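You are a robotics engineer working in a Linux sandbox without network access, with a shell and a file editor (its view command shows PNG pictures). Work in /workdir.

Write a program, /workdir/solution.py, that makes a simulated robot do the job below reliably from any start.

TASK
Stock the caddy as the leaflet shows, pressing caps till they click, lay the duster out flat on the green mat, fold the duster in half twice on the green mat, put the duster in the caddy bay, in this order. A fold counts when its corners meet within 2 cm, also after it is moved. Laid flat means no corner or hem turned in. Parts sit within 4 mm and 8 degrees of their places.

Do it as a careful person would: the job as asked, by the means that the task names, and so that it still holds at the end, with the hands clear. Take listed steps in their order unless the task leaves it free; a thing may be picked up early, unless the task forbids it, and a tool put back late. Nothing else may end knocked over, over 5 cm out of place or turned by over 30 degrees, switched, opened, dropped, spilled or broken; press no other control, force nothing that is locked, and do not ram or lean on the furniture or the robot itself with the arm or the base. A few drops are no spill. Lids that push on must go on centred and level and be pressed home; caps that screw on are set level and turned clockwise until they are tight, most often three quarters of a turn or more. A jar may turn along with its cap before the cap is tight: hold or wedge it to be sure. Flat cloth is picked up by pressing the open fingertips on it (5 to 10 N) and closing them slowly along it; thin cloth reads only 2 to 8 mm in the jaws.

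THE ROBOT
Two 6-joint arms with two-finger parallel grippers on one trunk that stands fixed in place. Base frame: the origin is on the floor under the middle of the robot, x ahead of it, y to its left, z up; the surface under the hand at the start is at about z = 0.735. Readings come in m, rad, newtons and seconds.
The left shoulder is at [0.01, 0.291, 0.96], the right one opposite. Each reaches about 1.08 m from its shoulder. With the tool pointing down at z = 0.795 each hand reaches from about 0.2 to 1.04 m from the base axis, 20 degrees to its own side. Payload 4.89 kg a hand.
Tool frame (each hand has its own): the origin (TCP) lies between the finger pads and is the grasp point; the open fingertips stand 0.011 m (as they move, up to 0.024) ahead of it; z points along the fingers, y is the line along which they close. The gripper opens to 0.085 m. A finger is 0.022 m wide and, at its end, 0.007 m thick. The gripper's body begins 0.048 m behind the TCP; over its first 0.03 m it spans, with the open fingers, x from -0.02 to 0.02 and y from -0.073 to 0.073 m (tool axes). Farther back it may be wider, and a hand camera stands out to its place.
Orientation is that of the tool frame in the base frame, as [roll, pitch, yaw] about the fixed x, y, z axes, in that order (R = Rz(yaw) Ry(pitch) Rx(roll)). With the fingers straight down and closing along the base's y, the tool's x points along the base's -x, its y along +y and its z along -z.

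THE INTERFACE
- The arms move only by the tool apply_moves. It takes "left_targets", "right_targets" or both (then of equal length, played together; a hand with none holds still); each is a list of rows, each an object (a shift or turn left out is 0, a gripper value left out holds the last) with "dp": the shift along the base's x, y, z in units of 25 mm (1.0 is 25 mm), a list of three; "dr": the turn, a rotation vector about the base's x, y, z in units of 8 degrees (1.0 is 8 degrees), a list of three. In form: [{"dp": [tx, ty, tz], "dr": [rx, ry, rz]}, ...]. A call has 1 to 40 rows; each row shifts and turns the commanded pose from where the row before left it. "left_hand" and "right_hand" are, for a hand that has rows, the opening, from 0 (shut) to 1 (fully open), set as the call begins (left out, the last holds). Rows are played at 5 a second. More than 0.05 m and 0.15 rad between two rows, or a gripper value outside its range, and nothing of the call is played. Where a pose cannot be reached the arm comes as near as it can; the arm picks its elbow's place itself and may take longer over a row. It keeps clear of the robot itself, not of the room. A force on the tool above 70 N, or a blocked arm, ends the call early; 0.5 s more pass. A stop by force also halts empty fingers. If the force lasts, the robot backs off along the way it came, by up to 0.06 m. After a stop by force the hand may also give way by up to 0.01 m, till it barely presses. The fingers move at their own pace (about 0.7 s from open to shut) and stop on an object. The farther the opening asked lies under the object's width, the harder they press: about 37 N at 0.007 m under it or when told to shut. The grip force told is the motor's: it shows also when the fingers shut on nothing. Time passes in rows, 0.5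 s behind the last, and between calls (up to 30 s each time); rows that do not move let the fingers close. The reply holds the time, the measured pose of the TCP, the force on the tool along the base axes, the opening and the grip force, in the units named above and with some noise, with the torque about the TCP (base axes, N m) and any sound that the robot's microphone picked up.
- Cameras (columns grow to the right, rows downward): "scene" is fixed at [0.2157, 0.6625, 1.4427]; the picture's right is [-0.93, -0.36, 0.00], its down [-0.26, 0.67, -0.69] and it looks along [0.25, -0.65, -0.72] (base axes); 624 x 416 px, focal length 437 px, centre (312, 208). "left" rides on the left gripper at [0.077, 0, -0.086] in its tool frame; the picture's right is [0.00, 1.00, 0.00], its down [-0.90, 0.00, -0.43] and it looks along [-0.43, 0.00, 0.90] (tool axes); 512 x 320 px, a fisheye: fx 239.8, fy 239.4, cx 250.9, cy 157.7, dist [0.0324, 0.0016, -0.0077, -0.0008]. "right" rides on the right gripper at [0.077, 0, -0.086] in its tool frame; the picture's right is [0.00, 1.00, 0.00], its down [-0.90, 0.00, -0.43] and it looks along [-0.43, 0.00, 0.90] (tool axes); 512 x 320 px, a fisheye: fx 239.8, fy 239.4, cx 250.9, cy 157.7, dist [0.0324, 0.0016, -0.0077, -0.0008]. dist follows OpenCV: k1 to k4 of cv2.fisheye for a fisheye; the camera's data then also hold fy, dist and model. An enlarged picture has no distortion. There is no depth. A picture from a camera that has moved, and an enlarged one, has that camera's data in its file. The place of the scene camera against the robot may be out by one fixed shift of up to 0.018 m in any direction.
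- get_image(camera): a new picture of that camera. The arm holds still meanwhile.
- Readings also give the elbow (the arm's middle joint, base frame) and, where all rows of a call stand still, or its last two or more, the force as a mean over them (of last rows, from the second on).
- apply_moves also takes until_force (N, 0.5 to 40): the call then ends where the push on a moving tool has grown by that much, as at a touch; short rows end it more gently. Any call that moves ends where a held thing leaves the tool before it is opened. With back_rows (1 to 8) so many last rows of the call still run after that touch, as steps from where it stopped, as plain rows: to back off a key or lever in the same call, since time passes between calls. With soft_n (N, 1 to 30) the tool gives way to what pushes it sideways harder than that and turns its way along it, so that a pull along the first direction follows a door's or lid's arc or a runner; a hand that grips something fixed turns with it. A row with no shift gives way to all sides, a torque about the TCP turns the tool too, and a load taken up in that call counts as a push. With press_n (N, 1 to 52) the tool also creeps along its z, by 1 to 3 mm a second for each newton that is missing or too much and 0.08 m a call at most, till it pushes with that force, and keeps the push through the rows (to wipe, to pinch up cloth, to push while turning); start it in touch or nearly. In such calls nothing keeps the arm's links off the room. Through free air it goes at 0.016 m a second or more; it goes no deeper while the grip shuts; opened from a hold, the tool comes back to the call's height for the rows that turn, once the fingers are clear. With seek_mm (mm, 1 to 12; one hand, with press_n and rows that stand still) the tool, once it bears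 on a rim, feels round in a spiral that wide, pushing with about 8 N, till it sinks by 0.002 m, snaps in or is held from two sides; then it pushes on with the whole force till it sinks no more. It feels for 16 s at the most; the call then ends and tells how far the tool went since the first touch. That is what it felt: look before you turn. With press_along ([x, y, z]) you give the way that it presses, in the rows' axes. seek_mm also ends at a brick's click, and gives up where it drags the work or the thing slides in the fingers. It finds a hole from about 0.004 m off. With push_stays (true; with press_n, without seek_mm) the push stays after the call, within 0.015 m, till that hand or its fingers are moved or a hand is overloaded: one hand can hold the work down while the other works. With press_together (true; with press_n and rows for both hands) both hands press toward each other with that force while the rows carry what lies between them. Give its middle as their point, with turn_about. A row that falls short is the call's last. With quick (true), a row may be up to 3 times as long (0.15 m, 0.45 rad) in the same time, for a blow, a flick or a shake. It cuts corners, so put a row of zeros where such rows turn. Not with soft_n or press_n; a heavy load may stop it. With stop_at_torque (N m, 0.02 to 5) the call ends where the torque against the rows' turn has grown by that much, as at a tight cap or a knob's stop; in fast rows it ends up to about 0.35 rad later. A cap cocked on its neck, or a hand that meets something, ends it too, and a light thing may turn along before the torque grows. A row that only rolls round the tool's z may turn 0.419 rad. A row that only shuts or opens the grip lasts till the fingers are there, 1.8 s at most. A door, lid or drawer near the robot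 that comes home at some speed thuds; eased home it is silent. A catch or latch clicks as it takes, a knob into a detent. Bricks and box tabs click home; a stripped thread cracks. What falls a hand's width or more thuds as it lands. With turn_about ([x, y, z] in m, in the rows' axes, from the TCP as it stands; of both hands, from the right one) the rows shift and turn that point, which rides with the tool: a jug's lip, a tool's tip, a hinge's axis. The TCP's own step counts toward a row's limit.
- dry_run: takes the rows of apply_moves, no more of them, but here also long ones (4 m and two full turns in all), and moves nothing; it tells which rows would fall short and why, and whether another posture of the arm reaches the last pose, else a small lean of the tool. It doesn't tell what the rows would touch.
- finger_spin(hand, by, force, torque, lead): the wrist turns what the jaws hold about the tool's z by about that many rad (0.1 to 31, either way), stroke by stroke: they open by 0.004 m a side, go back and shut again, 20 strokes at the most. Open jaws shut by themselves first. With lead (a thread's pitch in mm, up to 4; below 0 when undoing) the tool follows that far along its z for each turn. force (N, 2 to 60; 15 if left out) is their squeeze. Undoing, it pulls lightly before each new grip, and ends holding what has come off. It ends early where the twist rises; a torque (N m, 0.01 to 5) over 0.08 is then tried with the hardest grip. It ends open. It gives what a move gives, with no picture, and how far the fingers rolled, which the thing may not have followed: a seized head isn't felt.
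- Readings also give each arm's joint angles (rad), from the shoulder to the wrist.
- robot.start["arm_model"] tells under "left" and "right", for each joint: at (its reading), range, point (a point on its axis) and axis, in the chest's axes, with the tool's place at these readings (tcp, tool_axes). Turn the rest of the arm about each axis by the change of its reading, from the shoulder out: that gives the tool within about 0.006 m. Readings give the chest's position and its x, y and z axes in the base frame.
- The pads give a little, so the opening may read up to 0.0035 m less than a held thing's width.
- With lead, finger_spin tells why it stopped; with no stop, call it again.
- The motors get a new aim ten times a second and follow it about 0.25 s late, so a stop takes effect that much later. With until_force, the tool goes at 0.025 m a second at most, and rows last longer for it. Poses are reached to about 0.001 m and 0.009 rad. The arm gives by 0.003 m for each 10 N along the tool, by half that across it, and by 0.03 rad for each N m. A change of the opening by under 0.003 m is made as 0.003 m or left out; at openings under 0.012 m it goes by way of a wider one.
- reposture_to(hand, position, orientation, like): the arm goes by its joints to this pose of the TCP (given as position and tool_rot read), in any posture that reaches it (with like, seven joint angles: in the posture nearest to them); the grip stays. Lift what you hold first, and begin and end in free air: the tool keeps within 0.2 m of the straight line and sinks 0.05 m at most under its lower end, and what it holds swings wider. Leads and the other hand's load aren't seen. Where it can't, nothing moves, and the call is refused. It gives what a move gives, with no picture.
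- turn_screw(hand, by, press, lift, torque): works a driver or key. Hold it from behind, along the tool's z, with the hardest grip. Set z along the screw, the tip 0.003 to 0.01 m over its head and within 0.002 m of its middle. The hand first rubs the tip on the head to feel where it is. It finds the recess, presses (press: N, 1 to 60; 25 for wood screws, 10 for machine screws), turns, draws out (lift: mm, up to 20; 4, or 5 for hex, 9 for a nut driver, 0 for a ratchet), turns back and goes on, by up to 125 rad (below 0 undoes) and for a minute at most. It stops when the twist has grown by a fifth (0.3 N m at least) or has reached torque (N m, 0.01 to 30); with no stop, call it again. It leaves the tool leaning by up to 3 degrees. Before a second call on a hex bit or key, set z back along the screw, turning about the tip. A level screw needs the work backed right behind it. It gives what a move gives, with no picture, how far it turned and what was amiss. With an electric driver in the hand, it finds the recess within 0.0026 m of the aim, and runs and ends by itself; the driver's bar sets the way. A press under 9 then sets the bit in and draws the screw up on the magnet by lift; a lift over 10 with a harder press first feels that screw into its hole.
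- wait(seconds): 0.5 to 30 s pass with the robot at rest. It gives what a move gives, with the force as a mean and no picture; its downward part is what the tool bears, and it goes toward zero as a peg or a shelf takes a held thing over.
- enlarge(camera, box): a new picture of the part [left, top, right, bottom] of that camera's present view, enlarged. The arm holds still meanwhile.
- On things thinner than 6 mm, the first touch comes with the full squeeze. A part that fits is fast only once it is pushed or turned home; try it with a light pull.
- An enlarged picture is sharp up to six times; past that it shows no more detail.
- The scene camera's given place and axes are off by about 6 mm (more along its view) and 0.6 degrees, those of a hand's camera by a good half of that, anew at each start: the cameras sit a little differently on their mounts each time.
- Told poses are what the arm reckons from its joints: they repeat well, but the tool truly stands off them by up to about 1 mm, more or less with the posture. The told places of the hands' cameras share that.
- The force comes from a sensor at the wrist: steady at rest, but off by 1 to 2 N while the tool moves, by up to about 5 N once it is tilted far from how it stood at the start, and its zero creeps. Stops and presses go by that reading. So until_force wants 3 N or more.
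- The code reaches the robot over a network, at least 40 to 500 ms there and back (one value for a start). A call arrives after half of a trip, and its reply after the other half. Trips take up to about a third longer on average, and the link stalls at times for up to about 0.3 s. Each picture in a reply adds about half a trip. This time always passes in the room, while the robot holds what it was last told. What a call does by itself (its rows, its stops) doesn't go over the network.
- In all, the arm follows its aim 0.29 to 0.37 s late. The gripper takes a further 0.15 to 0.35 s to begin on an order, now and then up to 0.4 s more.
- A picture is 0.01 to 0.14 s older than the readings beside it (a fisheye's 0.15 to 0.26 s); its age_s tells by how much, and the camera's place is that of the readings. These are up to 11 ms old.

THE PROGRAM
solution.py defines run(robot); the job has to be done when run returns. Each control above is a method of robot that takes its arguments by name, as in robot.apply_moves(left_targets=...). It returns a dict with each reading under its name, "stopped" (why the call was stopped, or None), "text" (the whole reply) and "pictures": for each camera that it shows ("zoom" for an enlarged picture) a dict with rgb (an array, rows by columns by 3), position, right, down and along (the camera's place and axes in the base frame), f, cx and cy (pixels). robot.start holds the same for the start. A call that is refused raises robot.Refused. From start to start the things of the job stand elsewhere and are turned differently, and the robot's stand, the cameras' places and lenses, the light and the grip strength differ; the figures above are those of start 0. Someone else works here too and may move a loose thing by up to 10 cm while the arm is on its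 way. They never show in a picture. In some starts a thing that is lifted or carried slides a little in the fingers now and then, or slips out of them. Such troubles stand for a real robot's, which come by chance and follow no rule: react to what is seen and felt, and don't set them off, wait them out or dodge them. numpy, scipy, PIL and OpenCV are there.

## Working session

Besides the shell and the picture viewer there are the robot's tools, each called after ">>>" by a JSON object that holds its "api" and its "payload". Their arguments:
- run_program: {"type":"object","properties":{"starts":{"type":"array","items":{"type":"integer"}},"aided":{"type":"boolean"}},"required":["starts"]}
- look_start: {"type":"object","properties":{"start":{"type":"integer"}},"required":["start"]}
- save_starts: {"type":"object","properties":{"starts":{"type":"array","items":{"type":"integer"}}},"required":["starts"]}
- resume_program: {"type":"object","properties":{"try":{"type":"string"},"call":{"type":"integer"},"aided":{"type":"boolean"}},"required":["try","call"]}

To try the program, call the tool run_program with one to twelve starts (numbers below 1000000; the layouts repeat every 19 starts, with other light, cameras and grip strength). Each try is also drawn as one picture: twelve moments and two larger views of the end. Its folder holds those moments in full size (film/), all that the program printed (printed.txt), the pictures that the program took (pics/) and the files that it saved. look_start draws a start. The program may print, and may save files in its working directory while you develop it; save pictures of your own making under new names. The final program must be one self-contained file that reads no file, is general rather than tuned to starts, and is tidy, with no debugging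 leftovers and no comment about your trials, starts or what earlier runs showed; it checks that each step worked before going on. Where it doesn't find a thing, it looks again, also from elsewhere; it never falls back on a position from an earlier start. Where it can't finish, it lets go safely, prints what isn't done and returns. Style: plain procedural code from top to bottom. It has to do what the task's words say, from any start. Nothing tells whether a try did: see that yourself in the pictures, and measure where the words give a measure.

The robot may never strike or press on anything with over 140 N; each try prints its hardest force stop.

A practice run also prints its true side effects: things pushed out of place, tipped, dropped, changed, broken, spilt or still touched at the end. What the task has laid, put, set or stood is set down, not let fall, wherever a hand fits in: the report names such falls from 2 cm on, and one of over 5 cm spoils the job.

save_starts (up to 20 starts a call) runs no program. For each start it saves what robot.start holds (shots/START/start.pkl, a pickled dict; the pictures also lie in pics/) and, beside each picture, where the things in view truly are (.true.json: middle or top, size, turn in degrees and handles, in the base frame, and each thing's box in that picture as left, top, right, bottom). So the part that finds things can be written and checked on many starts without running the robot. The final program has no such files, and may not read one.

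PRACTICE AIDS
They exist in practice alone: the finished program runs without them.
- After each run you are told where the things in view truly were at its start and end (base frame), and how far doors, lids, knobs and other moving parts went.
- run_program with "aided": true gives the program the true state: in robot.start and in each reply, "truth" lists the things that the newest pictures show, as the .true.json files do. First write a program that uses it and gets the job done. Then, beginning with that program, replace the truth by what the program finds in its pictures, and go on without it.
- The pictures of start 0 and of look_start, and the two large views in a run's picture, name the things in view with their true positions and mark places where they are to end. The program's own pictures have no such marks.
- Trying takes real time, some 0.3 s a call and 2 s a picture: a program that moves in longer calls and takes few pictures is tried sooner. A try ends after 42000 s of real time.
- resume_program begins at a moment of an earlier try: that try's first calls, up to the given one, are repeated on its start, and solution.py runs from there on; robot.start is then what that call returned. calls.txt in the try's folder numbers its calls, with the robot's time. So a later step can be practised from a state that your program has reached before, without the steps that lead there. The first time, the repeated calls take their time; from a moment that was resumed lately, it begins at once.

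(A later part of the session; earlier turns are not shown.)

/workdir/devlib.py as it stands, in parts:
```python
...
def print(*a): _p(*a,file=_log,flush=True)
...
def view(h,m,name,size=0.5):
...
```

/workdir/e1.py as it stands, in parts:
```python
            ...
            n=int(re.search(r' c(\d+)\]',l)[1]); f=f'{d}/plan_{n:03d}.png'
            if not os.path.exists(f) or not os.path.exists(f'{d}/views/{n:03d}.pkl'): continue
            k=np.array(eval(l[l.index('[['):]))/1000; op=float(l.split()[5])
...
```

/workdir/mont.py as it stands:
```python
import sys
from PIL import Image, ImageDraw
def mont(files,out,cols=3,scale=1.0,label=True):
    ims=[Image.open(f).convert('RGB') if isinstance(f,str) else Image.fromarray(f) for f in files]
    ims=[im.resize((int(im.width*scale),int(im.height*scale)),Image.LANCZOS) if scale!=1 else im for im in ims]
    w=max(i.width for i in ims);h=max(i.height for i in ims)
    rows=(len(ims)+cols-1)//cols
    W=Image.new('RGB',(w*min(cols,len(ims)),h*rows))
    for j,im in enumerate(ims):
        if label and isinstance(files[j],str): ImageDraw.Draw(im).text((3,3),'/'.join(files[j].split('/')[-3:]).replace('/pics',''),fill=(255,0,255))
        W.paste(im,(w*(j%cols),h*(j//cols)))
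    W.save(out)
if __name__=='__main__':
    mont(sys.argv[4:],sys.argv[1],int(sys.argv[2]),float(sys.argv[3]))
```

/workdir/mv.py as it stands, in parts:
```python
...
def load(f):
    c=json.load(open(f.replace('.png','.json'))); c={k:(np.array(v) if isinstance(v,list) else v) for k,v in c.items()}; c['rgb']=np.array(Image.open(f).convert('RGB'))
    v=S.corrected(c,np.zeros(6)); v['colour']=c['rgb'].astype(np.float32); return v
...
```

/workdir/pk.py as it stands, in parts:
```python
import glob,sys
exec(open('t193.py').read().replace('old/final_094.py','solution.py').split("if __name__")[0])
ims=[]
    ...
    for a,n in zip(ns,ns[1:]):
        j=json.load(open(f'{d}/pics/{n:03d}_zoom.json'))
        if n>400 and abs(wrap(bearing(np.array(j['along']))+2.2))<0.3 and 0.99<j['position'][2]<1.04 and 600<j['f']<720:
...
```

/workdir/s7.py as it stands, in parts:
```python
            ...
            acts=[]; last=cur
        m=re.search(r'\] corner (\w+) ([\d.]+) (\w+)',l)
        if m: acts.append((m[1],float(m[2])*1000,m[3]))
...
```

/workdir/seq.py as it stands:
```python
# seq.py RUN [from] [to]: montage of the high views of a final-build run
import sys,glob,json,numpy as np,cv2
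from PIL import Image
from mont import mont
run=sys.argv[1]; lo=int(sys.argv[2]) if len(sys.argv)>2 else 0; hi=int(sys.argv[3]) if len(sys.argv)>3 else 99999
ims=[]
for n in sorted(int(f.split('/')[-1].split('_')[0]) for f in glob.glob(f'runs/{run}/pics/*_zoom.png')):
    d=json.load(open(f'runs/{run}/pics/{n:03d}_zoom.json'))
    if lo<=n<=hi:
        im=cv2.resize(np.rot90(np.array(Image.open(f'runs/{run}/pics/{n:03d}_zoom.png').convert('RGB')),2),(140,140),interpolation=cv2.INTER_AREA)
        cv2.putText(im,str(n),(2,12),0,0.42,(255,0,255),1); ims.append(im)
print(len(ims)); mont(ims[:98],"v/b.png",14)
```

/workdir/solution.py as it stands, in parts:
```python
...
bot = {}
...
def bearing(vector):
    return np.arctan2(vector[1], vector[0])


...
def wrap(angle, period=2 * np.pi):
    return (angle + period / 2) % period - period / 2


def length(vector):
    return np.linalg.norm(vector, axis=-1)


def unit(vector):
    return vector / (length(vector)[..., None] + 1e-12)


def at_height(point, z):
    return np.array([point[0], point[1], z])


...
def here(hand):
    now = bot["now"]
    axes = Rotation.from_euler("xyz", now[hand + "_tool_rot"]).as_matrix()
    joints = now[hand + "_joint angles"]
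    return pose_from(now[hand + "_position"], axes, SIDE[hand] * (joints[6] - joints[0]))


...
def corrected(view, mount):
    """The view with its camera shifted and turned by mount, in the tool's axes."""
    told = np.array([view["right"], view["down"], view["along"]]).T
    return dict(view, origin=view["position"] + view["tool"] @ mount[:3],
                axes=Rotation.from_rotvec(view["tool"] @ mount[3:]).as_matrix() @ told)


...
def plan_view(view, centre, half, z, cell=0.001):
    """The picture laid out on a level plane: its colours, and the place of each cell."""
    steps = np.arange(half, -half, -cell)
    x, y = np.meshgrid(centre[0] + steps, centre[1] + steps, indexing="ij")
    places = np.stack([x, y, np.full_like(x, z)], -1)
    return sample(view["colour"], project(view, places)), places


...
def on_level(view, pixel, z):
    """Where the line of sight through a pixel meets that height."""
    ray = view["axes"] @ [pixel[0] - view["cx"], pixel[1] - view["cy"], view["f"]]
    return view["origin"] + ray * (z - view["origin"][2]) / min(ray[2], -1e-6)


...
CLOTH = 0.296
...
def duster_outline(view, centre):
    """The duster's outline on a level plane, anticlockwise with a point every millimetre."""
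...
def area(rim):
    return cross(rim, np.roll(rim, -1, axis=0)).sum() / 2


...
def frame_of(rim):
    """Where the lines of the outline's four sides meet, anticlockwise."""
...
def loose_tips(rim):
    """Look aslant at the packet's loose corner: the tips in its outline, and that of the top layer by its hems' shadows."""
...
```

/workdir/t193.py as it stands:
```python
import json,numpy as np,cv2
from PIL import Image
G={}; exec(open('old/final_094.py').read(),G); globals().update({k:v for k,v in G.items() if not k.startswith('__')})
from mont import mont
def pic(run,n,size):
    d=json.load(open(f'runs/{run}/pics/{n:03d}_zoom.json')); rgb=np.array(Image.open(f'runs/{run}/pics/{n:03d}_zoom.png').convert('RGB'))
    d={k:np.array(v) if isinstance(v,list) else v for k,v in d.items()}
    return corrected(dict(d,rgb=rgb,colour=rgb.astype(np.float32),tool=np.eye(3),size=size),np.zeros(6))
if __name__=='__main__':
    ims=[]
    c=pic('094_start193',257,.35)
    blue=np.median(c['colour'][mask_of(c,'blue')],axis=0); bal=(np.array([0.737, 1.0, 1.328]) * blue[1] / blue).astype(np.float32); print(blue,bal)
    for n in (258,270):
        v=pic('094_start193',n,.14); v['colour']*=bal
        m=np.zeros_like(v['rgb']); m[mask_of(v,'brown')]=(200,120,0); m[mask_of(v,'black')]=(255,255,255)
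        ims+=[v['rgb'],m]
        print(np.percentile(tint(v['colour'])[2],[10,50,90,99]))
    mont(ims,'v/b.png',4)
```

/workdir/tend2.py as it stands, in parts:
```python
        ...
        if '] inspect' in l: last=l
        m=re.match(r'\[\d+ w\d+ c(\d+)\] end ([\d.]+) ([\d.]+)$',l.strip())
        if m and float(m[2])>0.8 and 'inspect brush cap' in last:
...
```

View /workdir/v/a.png

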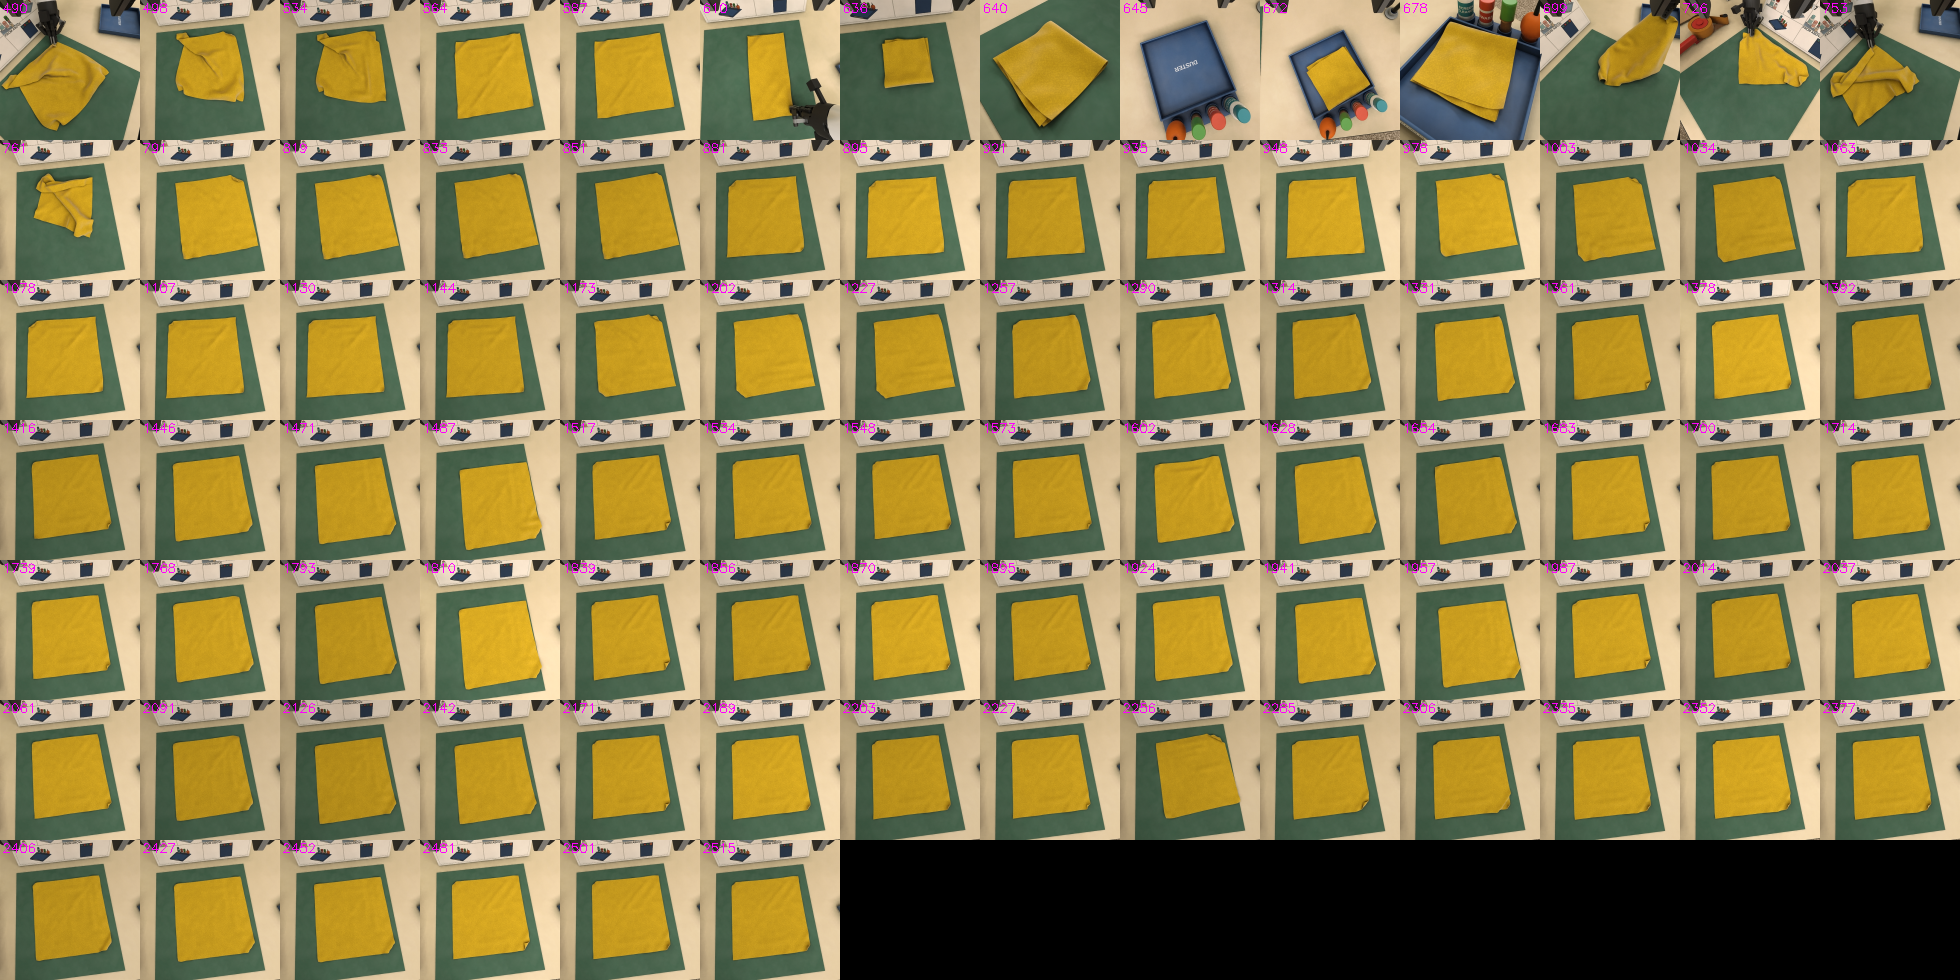

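View /workdir/v/b.png

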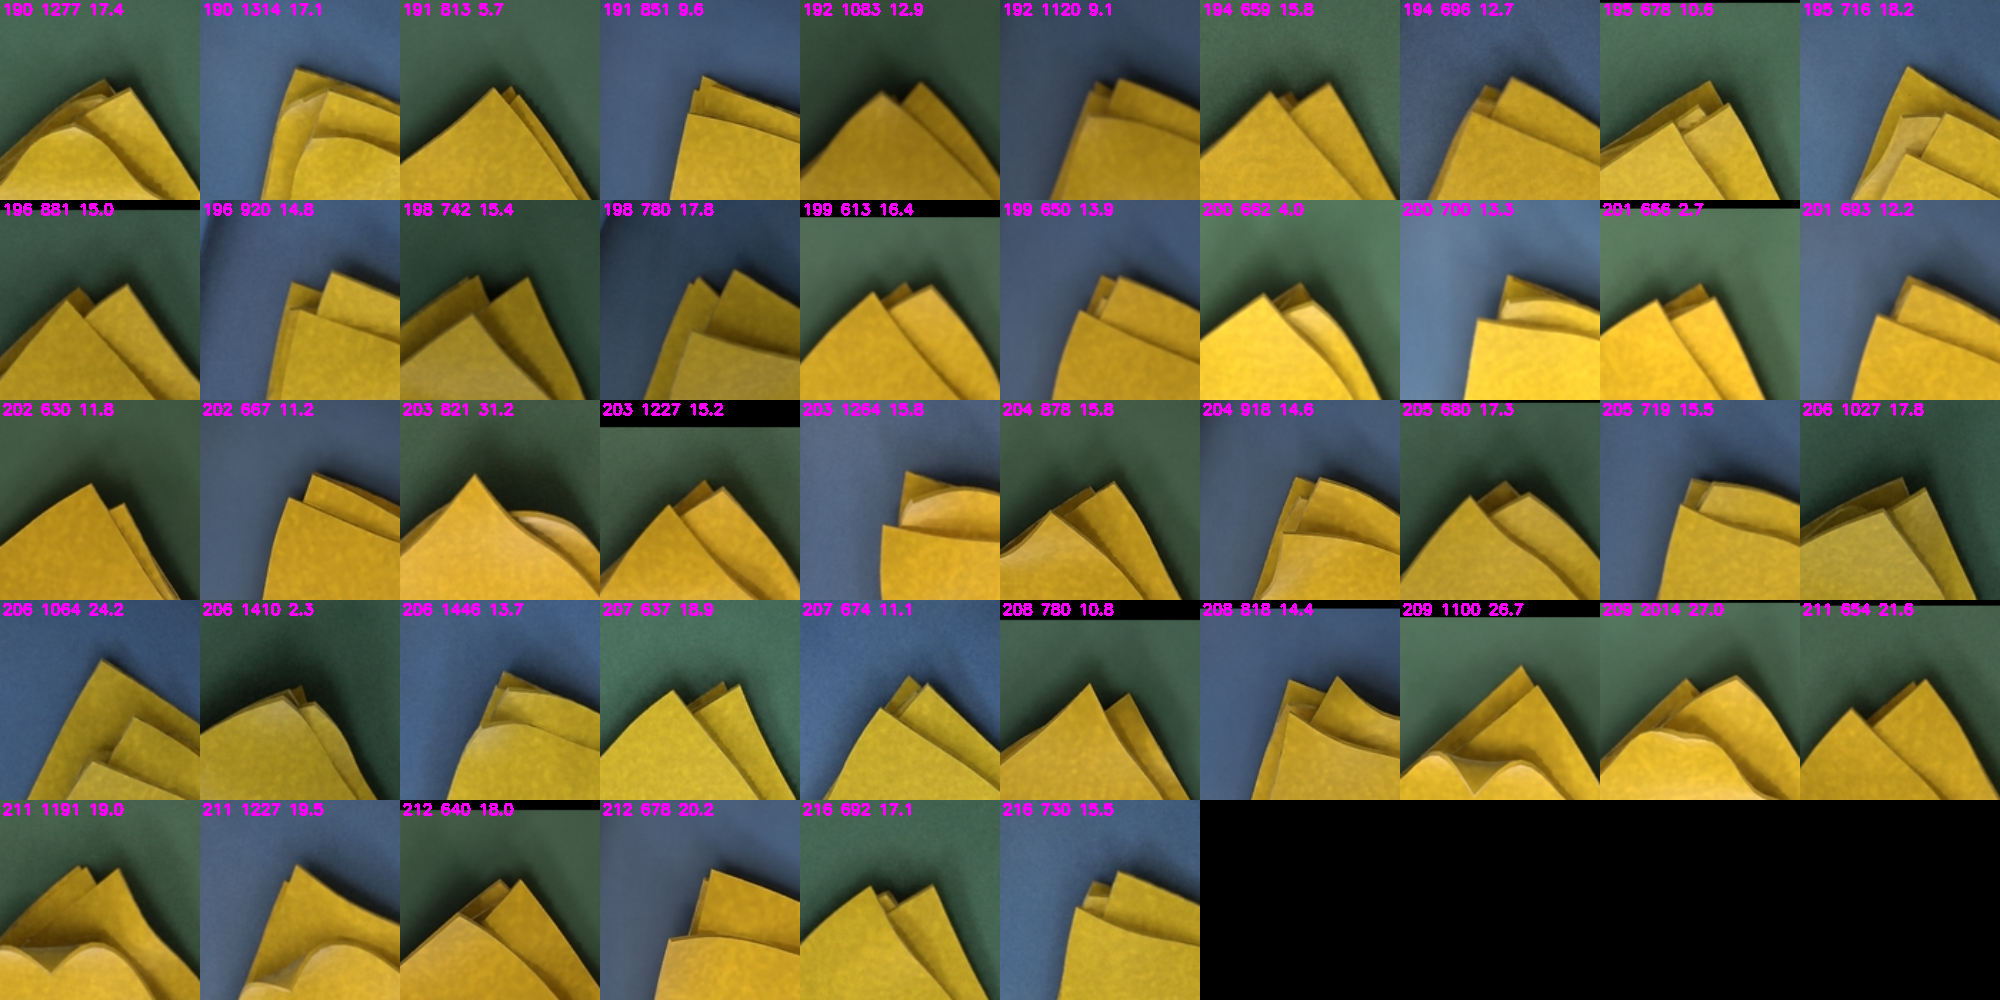

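```bash
cd /workdir; cat > cn.py <<'E'
import glob,sys
exec(open('t193.py').read().replace('old/final_094.py','solution.py').split("if __name__")[0])
run=sys.argv[1]; lo,hi=int(sys.argv[2]),int(sys.argv[3]); cols=[];prev=0
for n in sorted(int(f.split('/')[-1].split('_')[0]) for f in glob.glob(f'runs/{run}/pics/*_zoom.png')):
    if not lo<=n<=hi: continue
    v=pic(run,n,.5); c=on_level(v,(256,256),0.737); rim=duster_outline(v,c)
    if rim is None or area(rim)<0.075: continue
    fr=frame_of(rim); outs=unit(fr-fr.mean(0)); lacks=(fr*outs).sum(1)-(rim@outs.T).max(0); col=[]
    for w in ([1,1],[-1,-1],[1,-1],[-1,1])[:int(sys.argv[4])]:
        k=np.argmax(outs@w); im,_=plan_view(v,fr[k]-0.025*outs[k],0.035,0.739,0.0005); im=np.clip((im[:140,:140]-40)*1.35,0,255).astype(np.uint8).copy()
        cv2.putText(im,f'{n}+{n-prev} {lacks[k]*1000:.0f}',(2,12),0,0.45,(255,0,255),1); col.append(im)
    cols.append(np.vstack(col)); prev=n
mont(cols,'v/b.png',14)
E
python3 cn.py 095_start212 1250 1900 2; cp v/b.png v/a.png; python3 seq.py 095_start210 125 330; for f in runs/091_start1{17,32}/log.txt; do grep STAGE $f | awk '{print $1,$2}' | tr '\n' ' ' | cut -c1-420; echo; done
```

```text
44
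[485 w926 [653 w1889 [708 w2126 [748 w2200 [784 w2263 [924 w2740 [1008 w3142 [1151 w3826 [1207 w4038 [1268 w4157 [1296 w4216 [1436 w4764 [1506 w4987 [1675 w5982 [1734 w6282 [1857 w6874 [1934 w7198 [1990 w7396 [2023 w7444 [2042 w7483 [2185 w8102 

[572 w1025 [684 w1578 [748 w1804 [807 w1931 [854 w2049 [900 w2141 [962 w2329 [980 w2351 [1000 w2392 [1159 w2922 [1246 w3279 [1551 w4815 [1618 w5058 [1683 w5265 [1740 w5388 [1786 w5499 [1844 w5730 [1905 w5860 [1964 w5989 [2008 w6076 [2069 w6273 [2108 w6334 [2137 w6375 [2290 w6865 
```

View /workdir/v/a.png

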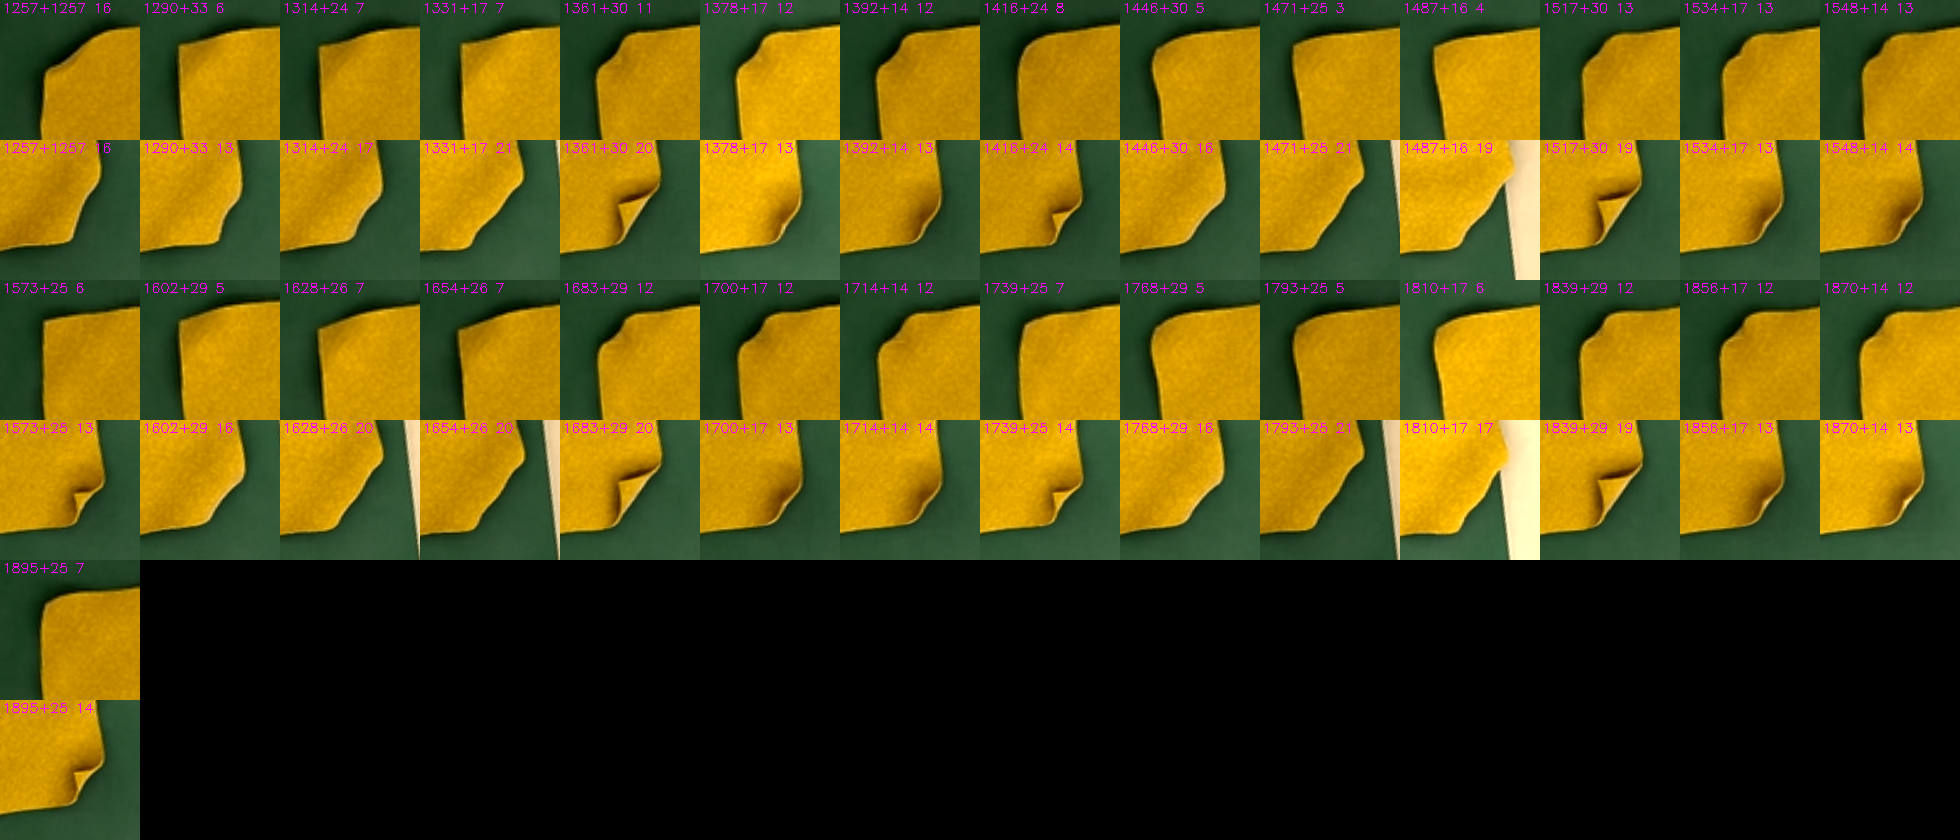

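View /workdir/v/b.png

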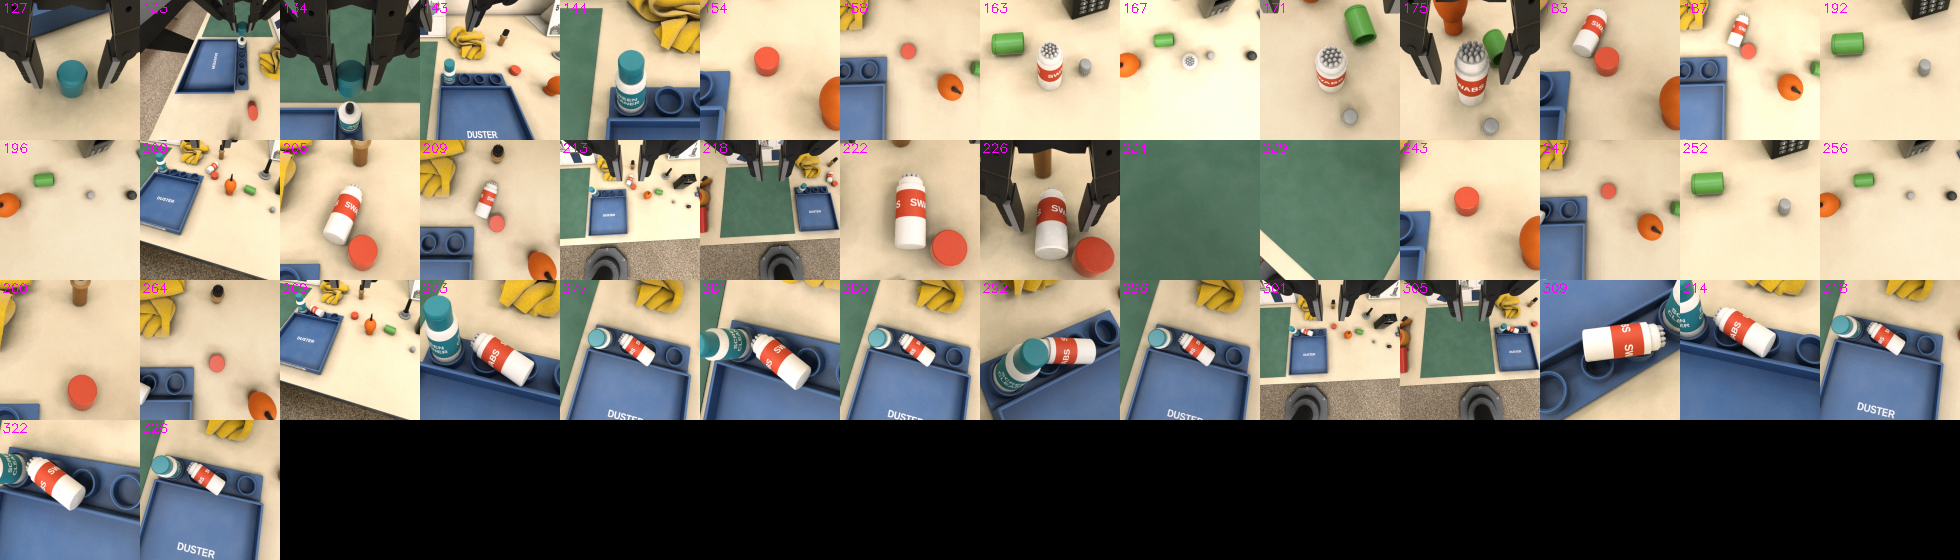

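```bash
cd /workdir; cat > cls.py <<'E'
import sys,glob,re,numpy as np,itertools
def sp(k,dim): return max(np.linalg.norm((a-b)[:dim]) for a,b in itertools.combinations(k,2))
R=[]
for d in sorted(glob.glob('runs/089*')+glob.glob('runs/091*')+glob.glob('runs/093*')):
    order=None; lays=0; L=[]
    for l in open(d+'/log.txt'):
        if ' T view' in l: view=np.array(eval(l[l.index('[['):]))
        if 'edge lay' in l: lays+=1
        if 'folded? 0' in l and l.count('[')>2:
            flat=view; L.append((max(map(float,l.split('[')[3].split(']')[0].split())),view[:,2]-738))
        if '] strip' in l:
            far=np.argsort(-view[:,0]); f=sorted(far[:2],key=lambda i:-flat[i,1]); n=sorted(far[2:],key=lambda i:flat[i,1])
            order=[f[1],f[0],n[1],n[0]]; so=np.r_[view[order[2],:2]-view[order[3],:2],view[order[1],:2]-view[order[0],:2]]
            R.append([order[0]%2,f'{d[5:8]}_{d[14:]} lays {lays} lack {L[-2][0]:.0f}>{L[-1][0]:.0f} z{L[-1][1][order]} strip{so}'])
        if 'OFF packet' in l and order:
            k=np.array(eval(l[l.index('[['):l.index(']]')+2]))[order].astype(float); k[:,:2]-=k[0,:2].copy()
            if len(R[-1])==2: R[-1].append(' '.join('%d,%d,%d'%tuple(c) for c in k[1:]))
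            R[-1].append('| %d/%d'%(sp(k,2),sp(k,3)))
for r in sorted(R): print(*r)
E
python3 cls.py | tr -s ' '
```

```text
0 089_106 lays 1 lack 5>3 z[5 8 0 0] strip[-5 4 -7 -3] -11,1,8 4,-10,13 -14,0,8 | 20/21 | 24/25
0 089_109 lays 4 lack 8>3 z[6 0 0 0] strip[-1 2 -2 0] 0,1,2 13,-7,6 -1,2,9 | 16/16 | 14/15
0 089_110 lays 3 lack 7>5 z[4 9 0 0] strip[ 0 1 -4 -5] -2,-2,2 15,-8,5 2,2,8 | 18/18 | 14/17
0 089_111 lays 1 lack 5>3 z[0 4 0 3] strip[ 0 0 -5 -1] -1,-2,6 18,-11,4 4,-3,12 | 21/21
0 089_95 lays 1 lack 7>6 z[ 5 4 6 14] strip[-3 -1 -6 -7] -3,-5,9 6,-8,4 -11,-2,21 | 18/24
0 089_96 lays 1 lack 7>5 z[0 6 3 4] strip[-2 -1 -3 24] 18,32,0 24,28,2 11,36,9 | 37/38 | 15/16
0 089_97 lays 1 lack 5>4 z[ 8 10 3 8] strip[-5 0 -4 -2] -1,1,5 9,1,6 -8,7,16 | 18/20
0 091_116 lays 1 lack 8>7 z[0 0 2 0] strip[-7 2 -4 2] -3,4,2 5,-1,9 -10,5,12 | 16/16 | 14/17
0 091_117 lays 1 lack 12>11 z[5 1 0 0] strip[-5 0 -2 11] 12,23,0 14,32,20 -2,41,13 | 41/42
0 091_117 lays 2 lack 7>7 z[0 0 5 0] strip[-8 11 -3 -6] -4,-4,2 3,-4,9 -15,0,6 | 18/18 | 22/24
0 091_118 lays 7 lack 12>6 z[4 0 4 0] strip[-4 -1 -7 -3] -4,-1,2 10,-4,8 -6,4,8 | 17/17 | 18/18
0 091_119 lays 7 lack 6>5 z[0 0 0 5] strip[-4 2 -4 -2] -2,0,2 5,-2,5 -10,2,10 | 15/16 | 12/13
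0 091_123 lays 1 lack 9>3 z[4 5 0 0] strip[-3 1 -5 -4] -4,-3,6 2,-3,11 -9,6,7 | 14/14
0 091_124 lays 1 lack 9>7 z[3 0 0 0] strip[-5 0 -4 -2] -3,-1,4 1,-1,13 -14,10,9 | 18/19 | 26/27
0 091_127 lays 3 lack 12>12 z[6 9 0 0] strip[ 0 3 -10 -18] -10,-14,1 14,-4,2 4,2,0 | 26/26 | 21/22
0 091_130 lays 2 lack 5>3 z[3 0 4 0] strip[-3 1 5 3] 1,3,1 8,1,6 -5,8,3 | 14/15 | 11/11
0 091_132 lays 2 lack 11>11 z[4 9 1 0] strip[ -2 3 -17 -15] -16,-16,4 4,-3,6 -8,7,7 | 24/24
0 093_133 lays 5 lack 8>8 z[6 5 0 0] strip[ 0 3 -5 -4] -2,-1,6 11,-2,11 -2,4,7 | 14/15 | 11/13
0 093_134 lays 1 lack 8>6 z[ 4 11 3 2] strip[-4 6 -3 0] -8,6,2 3,2,12 -15,12,12 | 20/22
0 093_141 lays 1 lack 8>6 z[5 3 2 0] strip[-1 -1 -5 -1] 0,-1,4 9,-3,7 -5,5,6 | 16/16 | 12/12
0 093_148 lays 2 lack 5>5 z[8 8 0 0] strip[ 2 4 1 -5] 4,-2,3 11,0,6 1,6,3 | 11/12 | 9/9
0 093_151 lays 1 lack 5>5 z[ 2 23 0 2] strip[-1 0 -5 -7] 0,0,5 9,-8,7 -6,7,8 | 21/21
1 089_102 lays 3 lack 7>5 z[9 4 1 2] strip[ 0 -3 1 -2] -6,5,5 6,-7,4 -4,5,7 | 16/17 | 15/15
1 089_103 lays 1 lack 8>3 z[3 6 2 0] strip[1 0 4 1] -3,7,4 8,0,0 -1,10,7 | 13/15 | 12/13
1 089_107 lays 1 lack 6>2 z[ 8 5 4 15] strip[ 5 5 3 -3] -2,1,10 4,-4,7 -2,3,15 | 9/15 | 7/17
1 091_114 lays 1 lack 11>8 z[ 0 12 0 0] strip[ 5 -1 6 -1] 2,2,7 13,-11,2 6,1,11 | 17/17 | 14/14
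1 091_117 lays 5 lack 11>4 z[ 6 4 13 0] strip[11 -5 3 2] 4,1,4 1,3,3 -6,11,4 | 14/14 | 10/14
1 091_123 lays 4 lack 8>4 z[6 0 0 4] strip[ 9 -2 6 1] 1,3,2 13,-10,10 5,3,12 | 17/19 | 17/21
1 091_131 lays 1 lack 6>5 z[3 5 0 4] strip[ 3 -2 4 0] 2,2,12 2,1,13 -1,5,19 | 5/19 | 6/15
1 091_132 lays 6 lack 4>2 z[5 5 8 0] strip[4 0 2 0] -1,3,3 4,-3,0 2,4,4 | 7/8 | 7/7
1 093_138 lays 1 lack 3>2 z[8 6 0 0] strip[ 4 -2 2 -3] -4,1,5 10,-5,5 -2,8,9 | 17/18 | 13/14
1 093_139 lays 1 lack 7>4 z[16 0 2 1] strip[ 2 -1 -1 4] -5,6,0 7,3,3 2,11,16 | 12/19 | 15/16
1 093_143 lays 2 lack 5>4 z[ 4 0 14 0] strip[ 2 -2 3 2] -3,6,4 4,-1,4 -5,7,13 | 12/15 | 10/12
1 093_146 lays 1 lack 6>4 z[7 5 1 3] strip[ 0 -2 -2 0] -6,3,9 5,-2,8 -3,7,13 | 12/15 | 11/12
```

```bash
cd /workdir; cat > cls2.py <<'E'
import glob,re,os,pickle
from multiprocessing import Pool
exec(open('t193.py').read().replace('old/final_094.py','solution.py').split("if __name__")[0])
def stored(p):
    d=pickle.load(open(p,'rb')); d['rgb']=cv2.imdecode(d['png'],1)
    d['colour']=d['rgb'].astype(np.float32)*d['balance']['left']; return corrected(d,d['mount']['left'])
W=np.array([[1,1],[-1,-1],[1,-1],[-1,1]])  # FL NR | FR NL
def one(d):
    out=[]; ev=''
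    for l in open(d+'/log.txt'):
        if ' T view' in l: view=np.array(eval(l[l.index('[['):])); n=int(re.search(r' c(\d+)\]',l)[1])
        if 'edge lay' in l: ev='lay '+l.split()[5]
        if '] corner' in l: ev='smooth'
        if '] HELD' in l: ev='open'
        if '] strip' in l: out.append(dict(run=d,ev='FOLD'))
        if 'folded? 0' in l:
            share=float(l.split('share')[1].split()[0]); e=dict(run=d,n=n,ev=ev,share=share,truth=view); ev='iron'
            if share>0.85:
                v=stored(f'{d}/views/{n:03d}.pkl'); rim=duster_outline(v,at_height(view.mean(0)/1000,0.737)); fr=frame_of(rim)
                outs=unit(fr-fr.mean(0)); lacks=(fr*outs).sum(1)-(rim@outs.T).max(0); k=np.argmax(outs@W.T,0)
                idx=np.argmax((view[:,:2]-view[:,:2].mean(0))@W.T,0)
                e.update(rim=rim,lacks=lacks[k]*1000,idx=idx,A=idx[0]%2,z=view[idx,2]-738,diag=1000*(length(fr[k[0]]-fr[k[1]])-length(fr[k[2]]-fr[k[3]])),
                         square=np.abs(length(fr-np.roll(fr,1,0))-CLOTH).max()<0.016 and lacks.max()<0.05)
            out.append(e)
    return out
if __name__=='__main__':
    with Pool(2) as p: E=sum(p.map(one,sorted(glob.glob('runs/081*')+glob.glob('runs/089*')+glob.glob('runs/091*')+glob.glob('runs/093*'))),[])
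    pickle.dump(E,open('/tmp/E.pkl','wb'))
    for ev in ('lay','smooth','iron'):
        for A in (1,0):
            s=[e for e in E if e['ev'].startswith(ev) and e.get('square') and e['A']==A]
            print(ev,'A' if A else 'B',len(s),'diag',np.percentile([e['diag'] for e in s],[0,10,50,90,100]).round(1),'FL-FR',np.percentile([e['lacks'][0]-e['lacks'][2] for e in s],[0,10,25,50,75,90,100]).round(0),'both',np.percentile([e['lacks']@[1,1,-1,-1] for e in s],[0,10,25,50,75,90,100]).round(0))
E
time python3 cls2.py
```

```text
lay A 39 diag [-16.9  -7.8  -1.7   3.6  10.7] FL-FR [-4.  4.  7. 15. 19. 25. 35.] both [-0.  8. 12. 20. 24. 32. 46.]
lay B 29 diag [-12.6  -7.    0.1   8.4  19.3] FL-FR [-28. -21. -18. -12.  -7.  -3.  10.] both [-36. -29. -24. -17. -11.  -1.  15.]
smooth A 73 diag [-14.5  -5.6   0.5   7.2  10.5] FL-FR [-3.  1.  4.  8. 12. 16. 35.] both [-3.  1.  6. 10. 16. 20. 38.]
smooth B 56 diag [-16.   -7.8  -1.2   7.8  20.4] FL-FR [-22. -15. -11.  -7.  -2.   1.   9.] both [-35. -25. -17. -10.  -4.   3.  14.]
iron A 33 diag [-11.5  -6.2   2.3   9.1  11.1] FL-FR [-1.  0.  3.  4.  6. 10. 12.] both [-1.  3.  5.  8.  9. 12. 15.]
iron B 12 diag [-4.   0.7  2.3  4.2 10.5] FL-FR [-5. -5. -4. -2. -1.  1.  1.] both [-6. -5. -5. -3. -2.  1.  3.]
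real	0m7.847s
user	0m11.345s
sys	0m2.308s
```

```bash
cd /workdir; cat > cls3.py <<'E'
import pickle,numpy as np
E=pickle.load(open('/tmp/E.pkl','rb')); rows=[]
N={(0,2):'far',(1,3):'near',(0,3):'left',(1,2):'right'}
f=lambda e:'%d,%d'%tuple(e['lacks'][[0,1] if e['A'] else [2,3]].round())
for i,e in enumerate(E):
    if not e['ev'].startswith('lay'): continue
    p=E[i-1]; j=i
    while j+1<len(E) and E[j+1]['ev']=='smooth' and E[j+1]['run']==e['run']: j+=1
    ok=j+1<len(E) and E[j+1]['ev']=='iron'
    if 'idx' in p and 'idx' in e:
        hem=N.get(tuple(sorted(list(p['idx']).index(k) if k in p['idx'] else 9 for k in e['idx'][[0,2]])),'?')
        rows.append(f"{'BA'[p['A']]} {hem} {e['ev'][4:]} {'BA'[e['A']]} {e['run'][5:8]}_{e['run'][14:]} {f(p)}{'' if p['square'] else '*'} > {f(e)}{'' if e['square'] else '*'} > {f(E[j]) if 'idx' in E[j] else ''} {'OK' if ok else ''}")
    elif 'idx' in e: rows.append(f"first {'BA'[e['A']]} {f(e)}{'' if e['square'] else '*'}{'+' if ok else '-'}")
print('\n'.join(sorted(r for r in rows if r[0]!='f'))); print(' '.join(sorted(r[6:] for r in rows if r[0]=='f')))
E
python3 cls3.py
```

```text
A far flip A 089_110 10,9* > 14,19* > 14,19 
A left flip A 093_133 -4,15* > 9,5* > 9,5 
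A near flip B 089_109 12,6 > 16,14 > 14,4 
A near flip B 089_110 14,19* > 0,5* > 0,5 
A near flip B 091_118 17,4 > 11,17 > 10,13 
A near flip B 091_119 13,7 > 27,10 > 22,9 
A near flip B 091_120 25,14* > 25,18 > 23,18 
A near flip B 091_123 13,5 > 15,9 > 8,6 OK
A near flip B 091_124 17,5 > 16,17 > 16,7 
A near flip B 091_127 8,10 > 20,6 > 15,4 
A near flip B 091_132 7,6 > 16,4 > 2,4 OK
A near flip B 093_133 9,5* > 13,7 > 11,6 
A near flip B 093_143 18,5 > 21,18 > 3,4 OK
B far flip B 091_119 22,9 > 21,20 > 21,20 
B left flip B 089_102 7,4* > 11,3 > 7,3 OK
B left flip B 089_109 32,4* > 13,8 > 13,6 
B left flip B 091_119 21,20 > 14,18 > 15,15 
B near flip A 081_79 2,5* > 19,7 > 7,4 
B near flip A 081_82 16,4* > 23,11 > 10,3 
B near flip A 081_85 21,2* > 16,7 > 9,4 
B near flip A 089_109 13,6 > 27,4 > 12,6 
B near flip A 089_109 14,4 > 4,7 > 4,7 OK
B near flip A 089_110 0,5* > 20,6 > 7,3 OK
B near flip A 091_118 10,10* > 26,5 > 17,4 
B near flip A 091_118 10,13 > 19,8 > 12,3 OK
B near flip A 091_119 15,15 > 10,13 > 5,6 OK
B near flip A 091_120 23,18 > 23,13 > 8,5 
B near flip A 091_123 11,4 > 13,9 > 13,5 
B near flip A 091_123 28,15* > 8,5 > 8,5 OK
B near flip A 091_124 15,10 > 21,9 > 17,5 
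B near flip A 091_124 16,7 > 22,9 > 13,5 
B near flip A 091_127 15,4 > 15,9 > 7,6 OK
B near flip A 091_130 18,-6* > 2,5 > 2,5 OK
B near flip A 091_132 16,6 > 17,12 > 7,6 
B near flip A 091_132 7,3 > 13,4 > 10,4 OK
B near flip A 093_133 11,6 > 37,8 > 7,3 OK
B near flip A 093_148 10,4 > 11,5 > 4,4 OK
B right same A 091_117 27,20* > 25,8 > 6,5 OK
A -4,15*- A 12,4- A 14,10+ A 14,32+ A 17,1+ A 18,5- A 19,12- A 2,16+ A 20,6+ A 20,8+ A 21,16+ A 21,16- A 23,4- A 25,14*- A 28,11+ A 31,0- A 32,3+ A 37,12+ A 4,14*- A 9,7+ A 9,8- B 10,10*- B 10,5+ B 11,1+ B 12,11- B 15,16- B 15,2+ B 16,11- B 16,4*- B 18,-6*- B 18,1+ B 19,6- B 21,2*- B 22,1+ B 24,13- B 24,4*- B 4,19+ B 5,2+ B 6,10- B 7,4*- B 8,0+ B 9,3-
```

```bash
cd /workdir; cat > cls4.py <<'E'
# cls4.py RUNGLOB: flat views of final-build runs: lacks FL,NR/FR,NL; packets
import glob,sys
from multiprocessing import Pool
exec(open('t193.py').read().replace('old/final_094.py','solution.py').split("if __name__")[0])
W=np.array([[1,1],[-1,-1],[1,-1],[-1,1]])
def one(d):
    run=d[5:]; ns=sorted(int(f.split('/')[-1].split('_')[0]) for f in glob.glob(d+'/pics/*_zoom.png')); out=[]
    calls=[l.split() for l in open(d+'/calls.txt')]; en=[i for i,c in enumerate(calls) if c[-1]=='enlarge']; last=None
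    for i,(a,n) in enumerate(zip(ns,ns[1:])):
        if n<380: continue
        j=json.load(open(f'{d}/pics/{n:03d}_zoom.json'))
        if abs(wrap(bearing(np.array(j['along']))+2.2))<0.3 and 0.99<j['position'][2]<1.04 and 600<j['f']<720:
            top=pic(run,a,.4); v=pic(run,n,.23); rim=duster_outline(top,on_level(top,(256,256),0.745)); bot['mat']=dict(yaw=0.); G.update(park=lambda *a:0,look_from=lambda *a,**k:v)
            try: t=loose_tips(rim)
            except Exception: continue
            if last: out.append(last); last=None
            out.append(' P%.0f'%(length(t[:,None]-t).max()*1000))
        elif j['position'][2]>1.25:
            v=pic(run,n,.5); rim=duster_outline(v,on_level(v,(256,256),0.737))
            if rim is None or area(rim)<0.075: continue
            fr=frame_of(rim); outs=unit(fr-fr.mean(0)); L=((fr*outs).sum(1)-(rim@outs.T).max(0))[np.argmax(outs@W.T,0)]*1000
            dry=sum(c[-1]=='dry_run' for c in calls[en[i]:en[i+1]]); dt=float(calls[en[i+1]][1])-float(calls[en[i]][1])
            new=dry>=6 and dt>42 or not out
            if new: A=L@[1,.5,-1,-.5]>0
            s='%d,%d'%tuple((L[:2] if A else L[2:]).round())+('' if np.abs(length(fr-np.roll(fr,1,0))-CLOTH).max()<0.016 else '*')
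            if new:
                if last: out.append(last)
                out.append(' '+'BA'[int(A)]+s); last=None
            else: last='>'+s
    return run[-3:]+''.join(out)
if __name__=='__main__':
    with Pool(2) as p: print('\n'.join(p.map(one,sorted(glob.glob('runs/'+sys.argv[1]+'_*')))))
E
python3 cls4.py '09[45]'
```

```text
190 A13,13>16,12 B20,17>11,19 A10,16>11,17 A5,15>6,12 B21,5>12,6 A9,11>5,11 A7,8>3,7 P17 P17
191 A23,13* A37,1* B20,11>3,4 P6 P10
192 A14,6>1,0 B13,12>7,5 P13 P9
193
194 A10,5>3,3 P16 P13
195 A4,26* A19,4>3,0 P11 P18
196 A12,12>18,6 B32,12* A14,12>6,7 P15 P15
197
198 A5,31>1,3 P15 P18
199 A11,9>6,6 P16 P14
200 A12,3>1,0 P4 P13
201 A13,19>3,4 P3 P12
202 B2,6* B18,3>3,4 P12 P11
203 B15,5* A20,16>10,8 B14,7>6,2 P31 B25,3>11,3 A14,12>6,7 P15 P16
204 A6,19* A25,6>21,3 B14,18>11,6 A6,6>5,7 P16 P15
205 A12,2>4,2 P17 P15
206 A22,4>7,0 P18 P24 B15,12>14,23 B23,14>5,2 P2 P14
207 B0,1* A7,1>1,1 P19 P11
208 B18,1>19,1 A12,11>12,10 B10,11>3,3 P11 P14
209 A22,24>10,32 A15,17>14,9 B10,11>4,12 A13,12>5,7 P27 A25,11>18,5 B24,15>18,30 A37,17>20,7 B20,20>12,4 A9,12>5,11 A16,7>7,7 P27 B22,23>6,13 B16,9>4,18 A10,12
210
211 A18,8>4,5 P22 A5,10* B9,13>9,10 A21,13>6,13 A7,12>3,8 P19 P19
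212 A6,5>3,3 P18 P20 B26,5>13,6 A21,12>12,3 B22,11>17,14 A23,14>14,6 B20,17>9,21 A16,16>7,21 A11,20>8,14 A5,16>4,19 A13,19>6,13 A5,16>7,20 A12,20>7,14 A5,16>6,17 A12,19>7,14 A5,16>5,18 A15,20>7,13 A5,15>5,20 A12,20>7,14 B30,7 A12,26>5,21 A7,23>2,22 A12,22
216 B8,2>1,2 P17 P15
```

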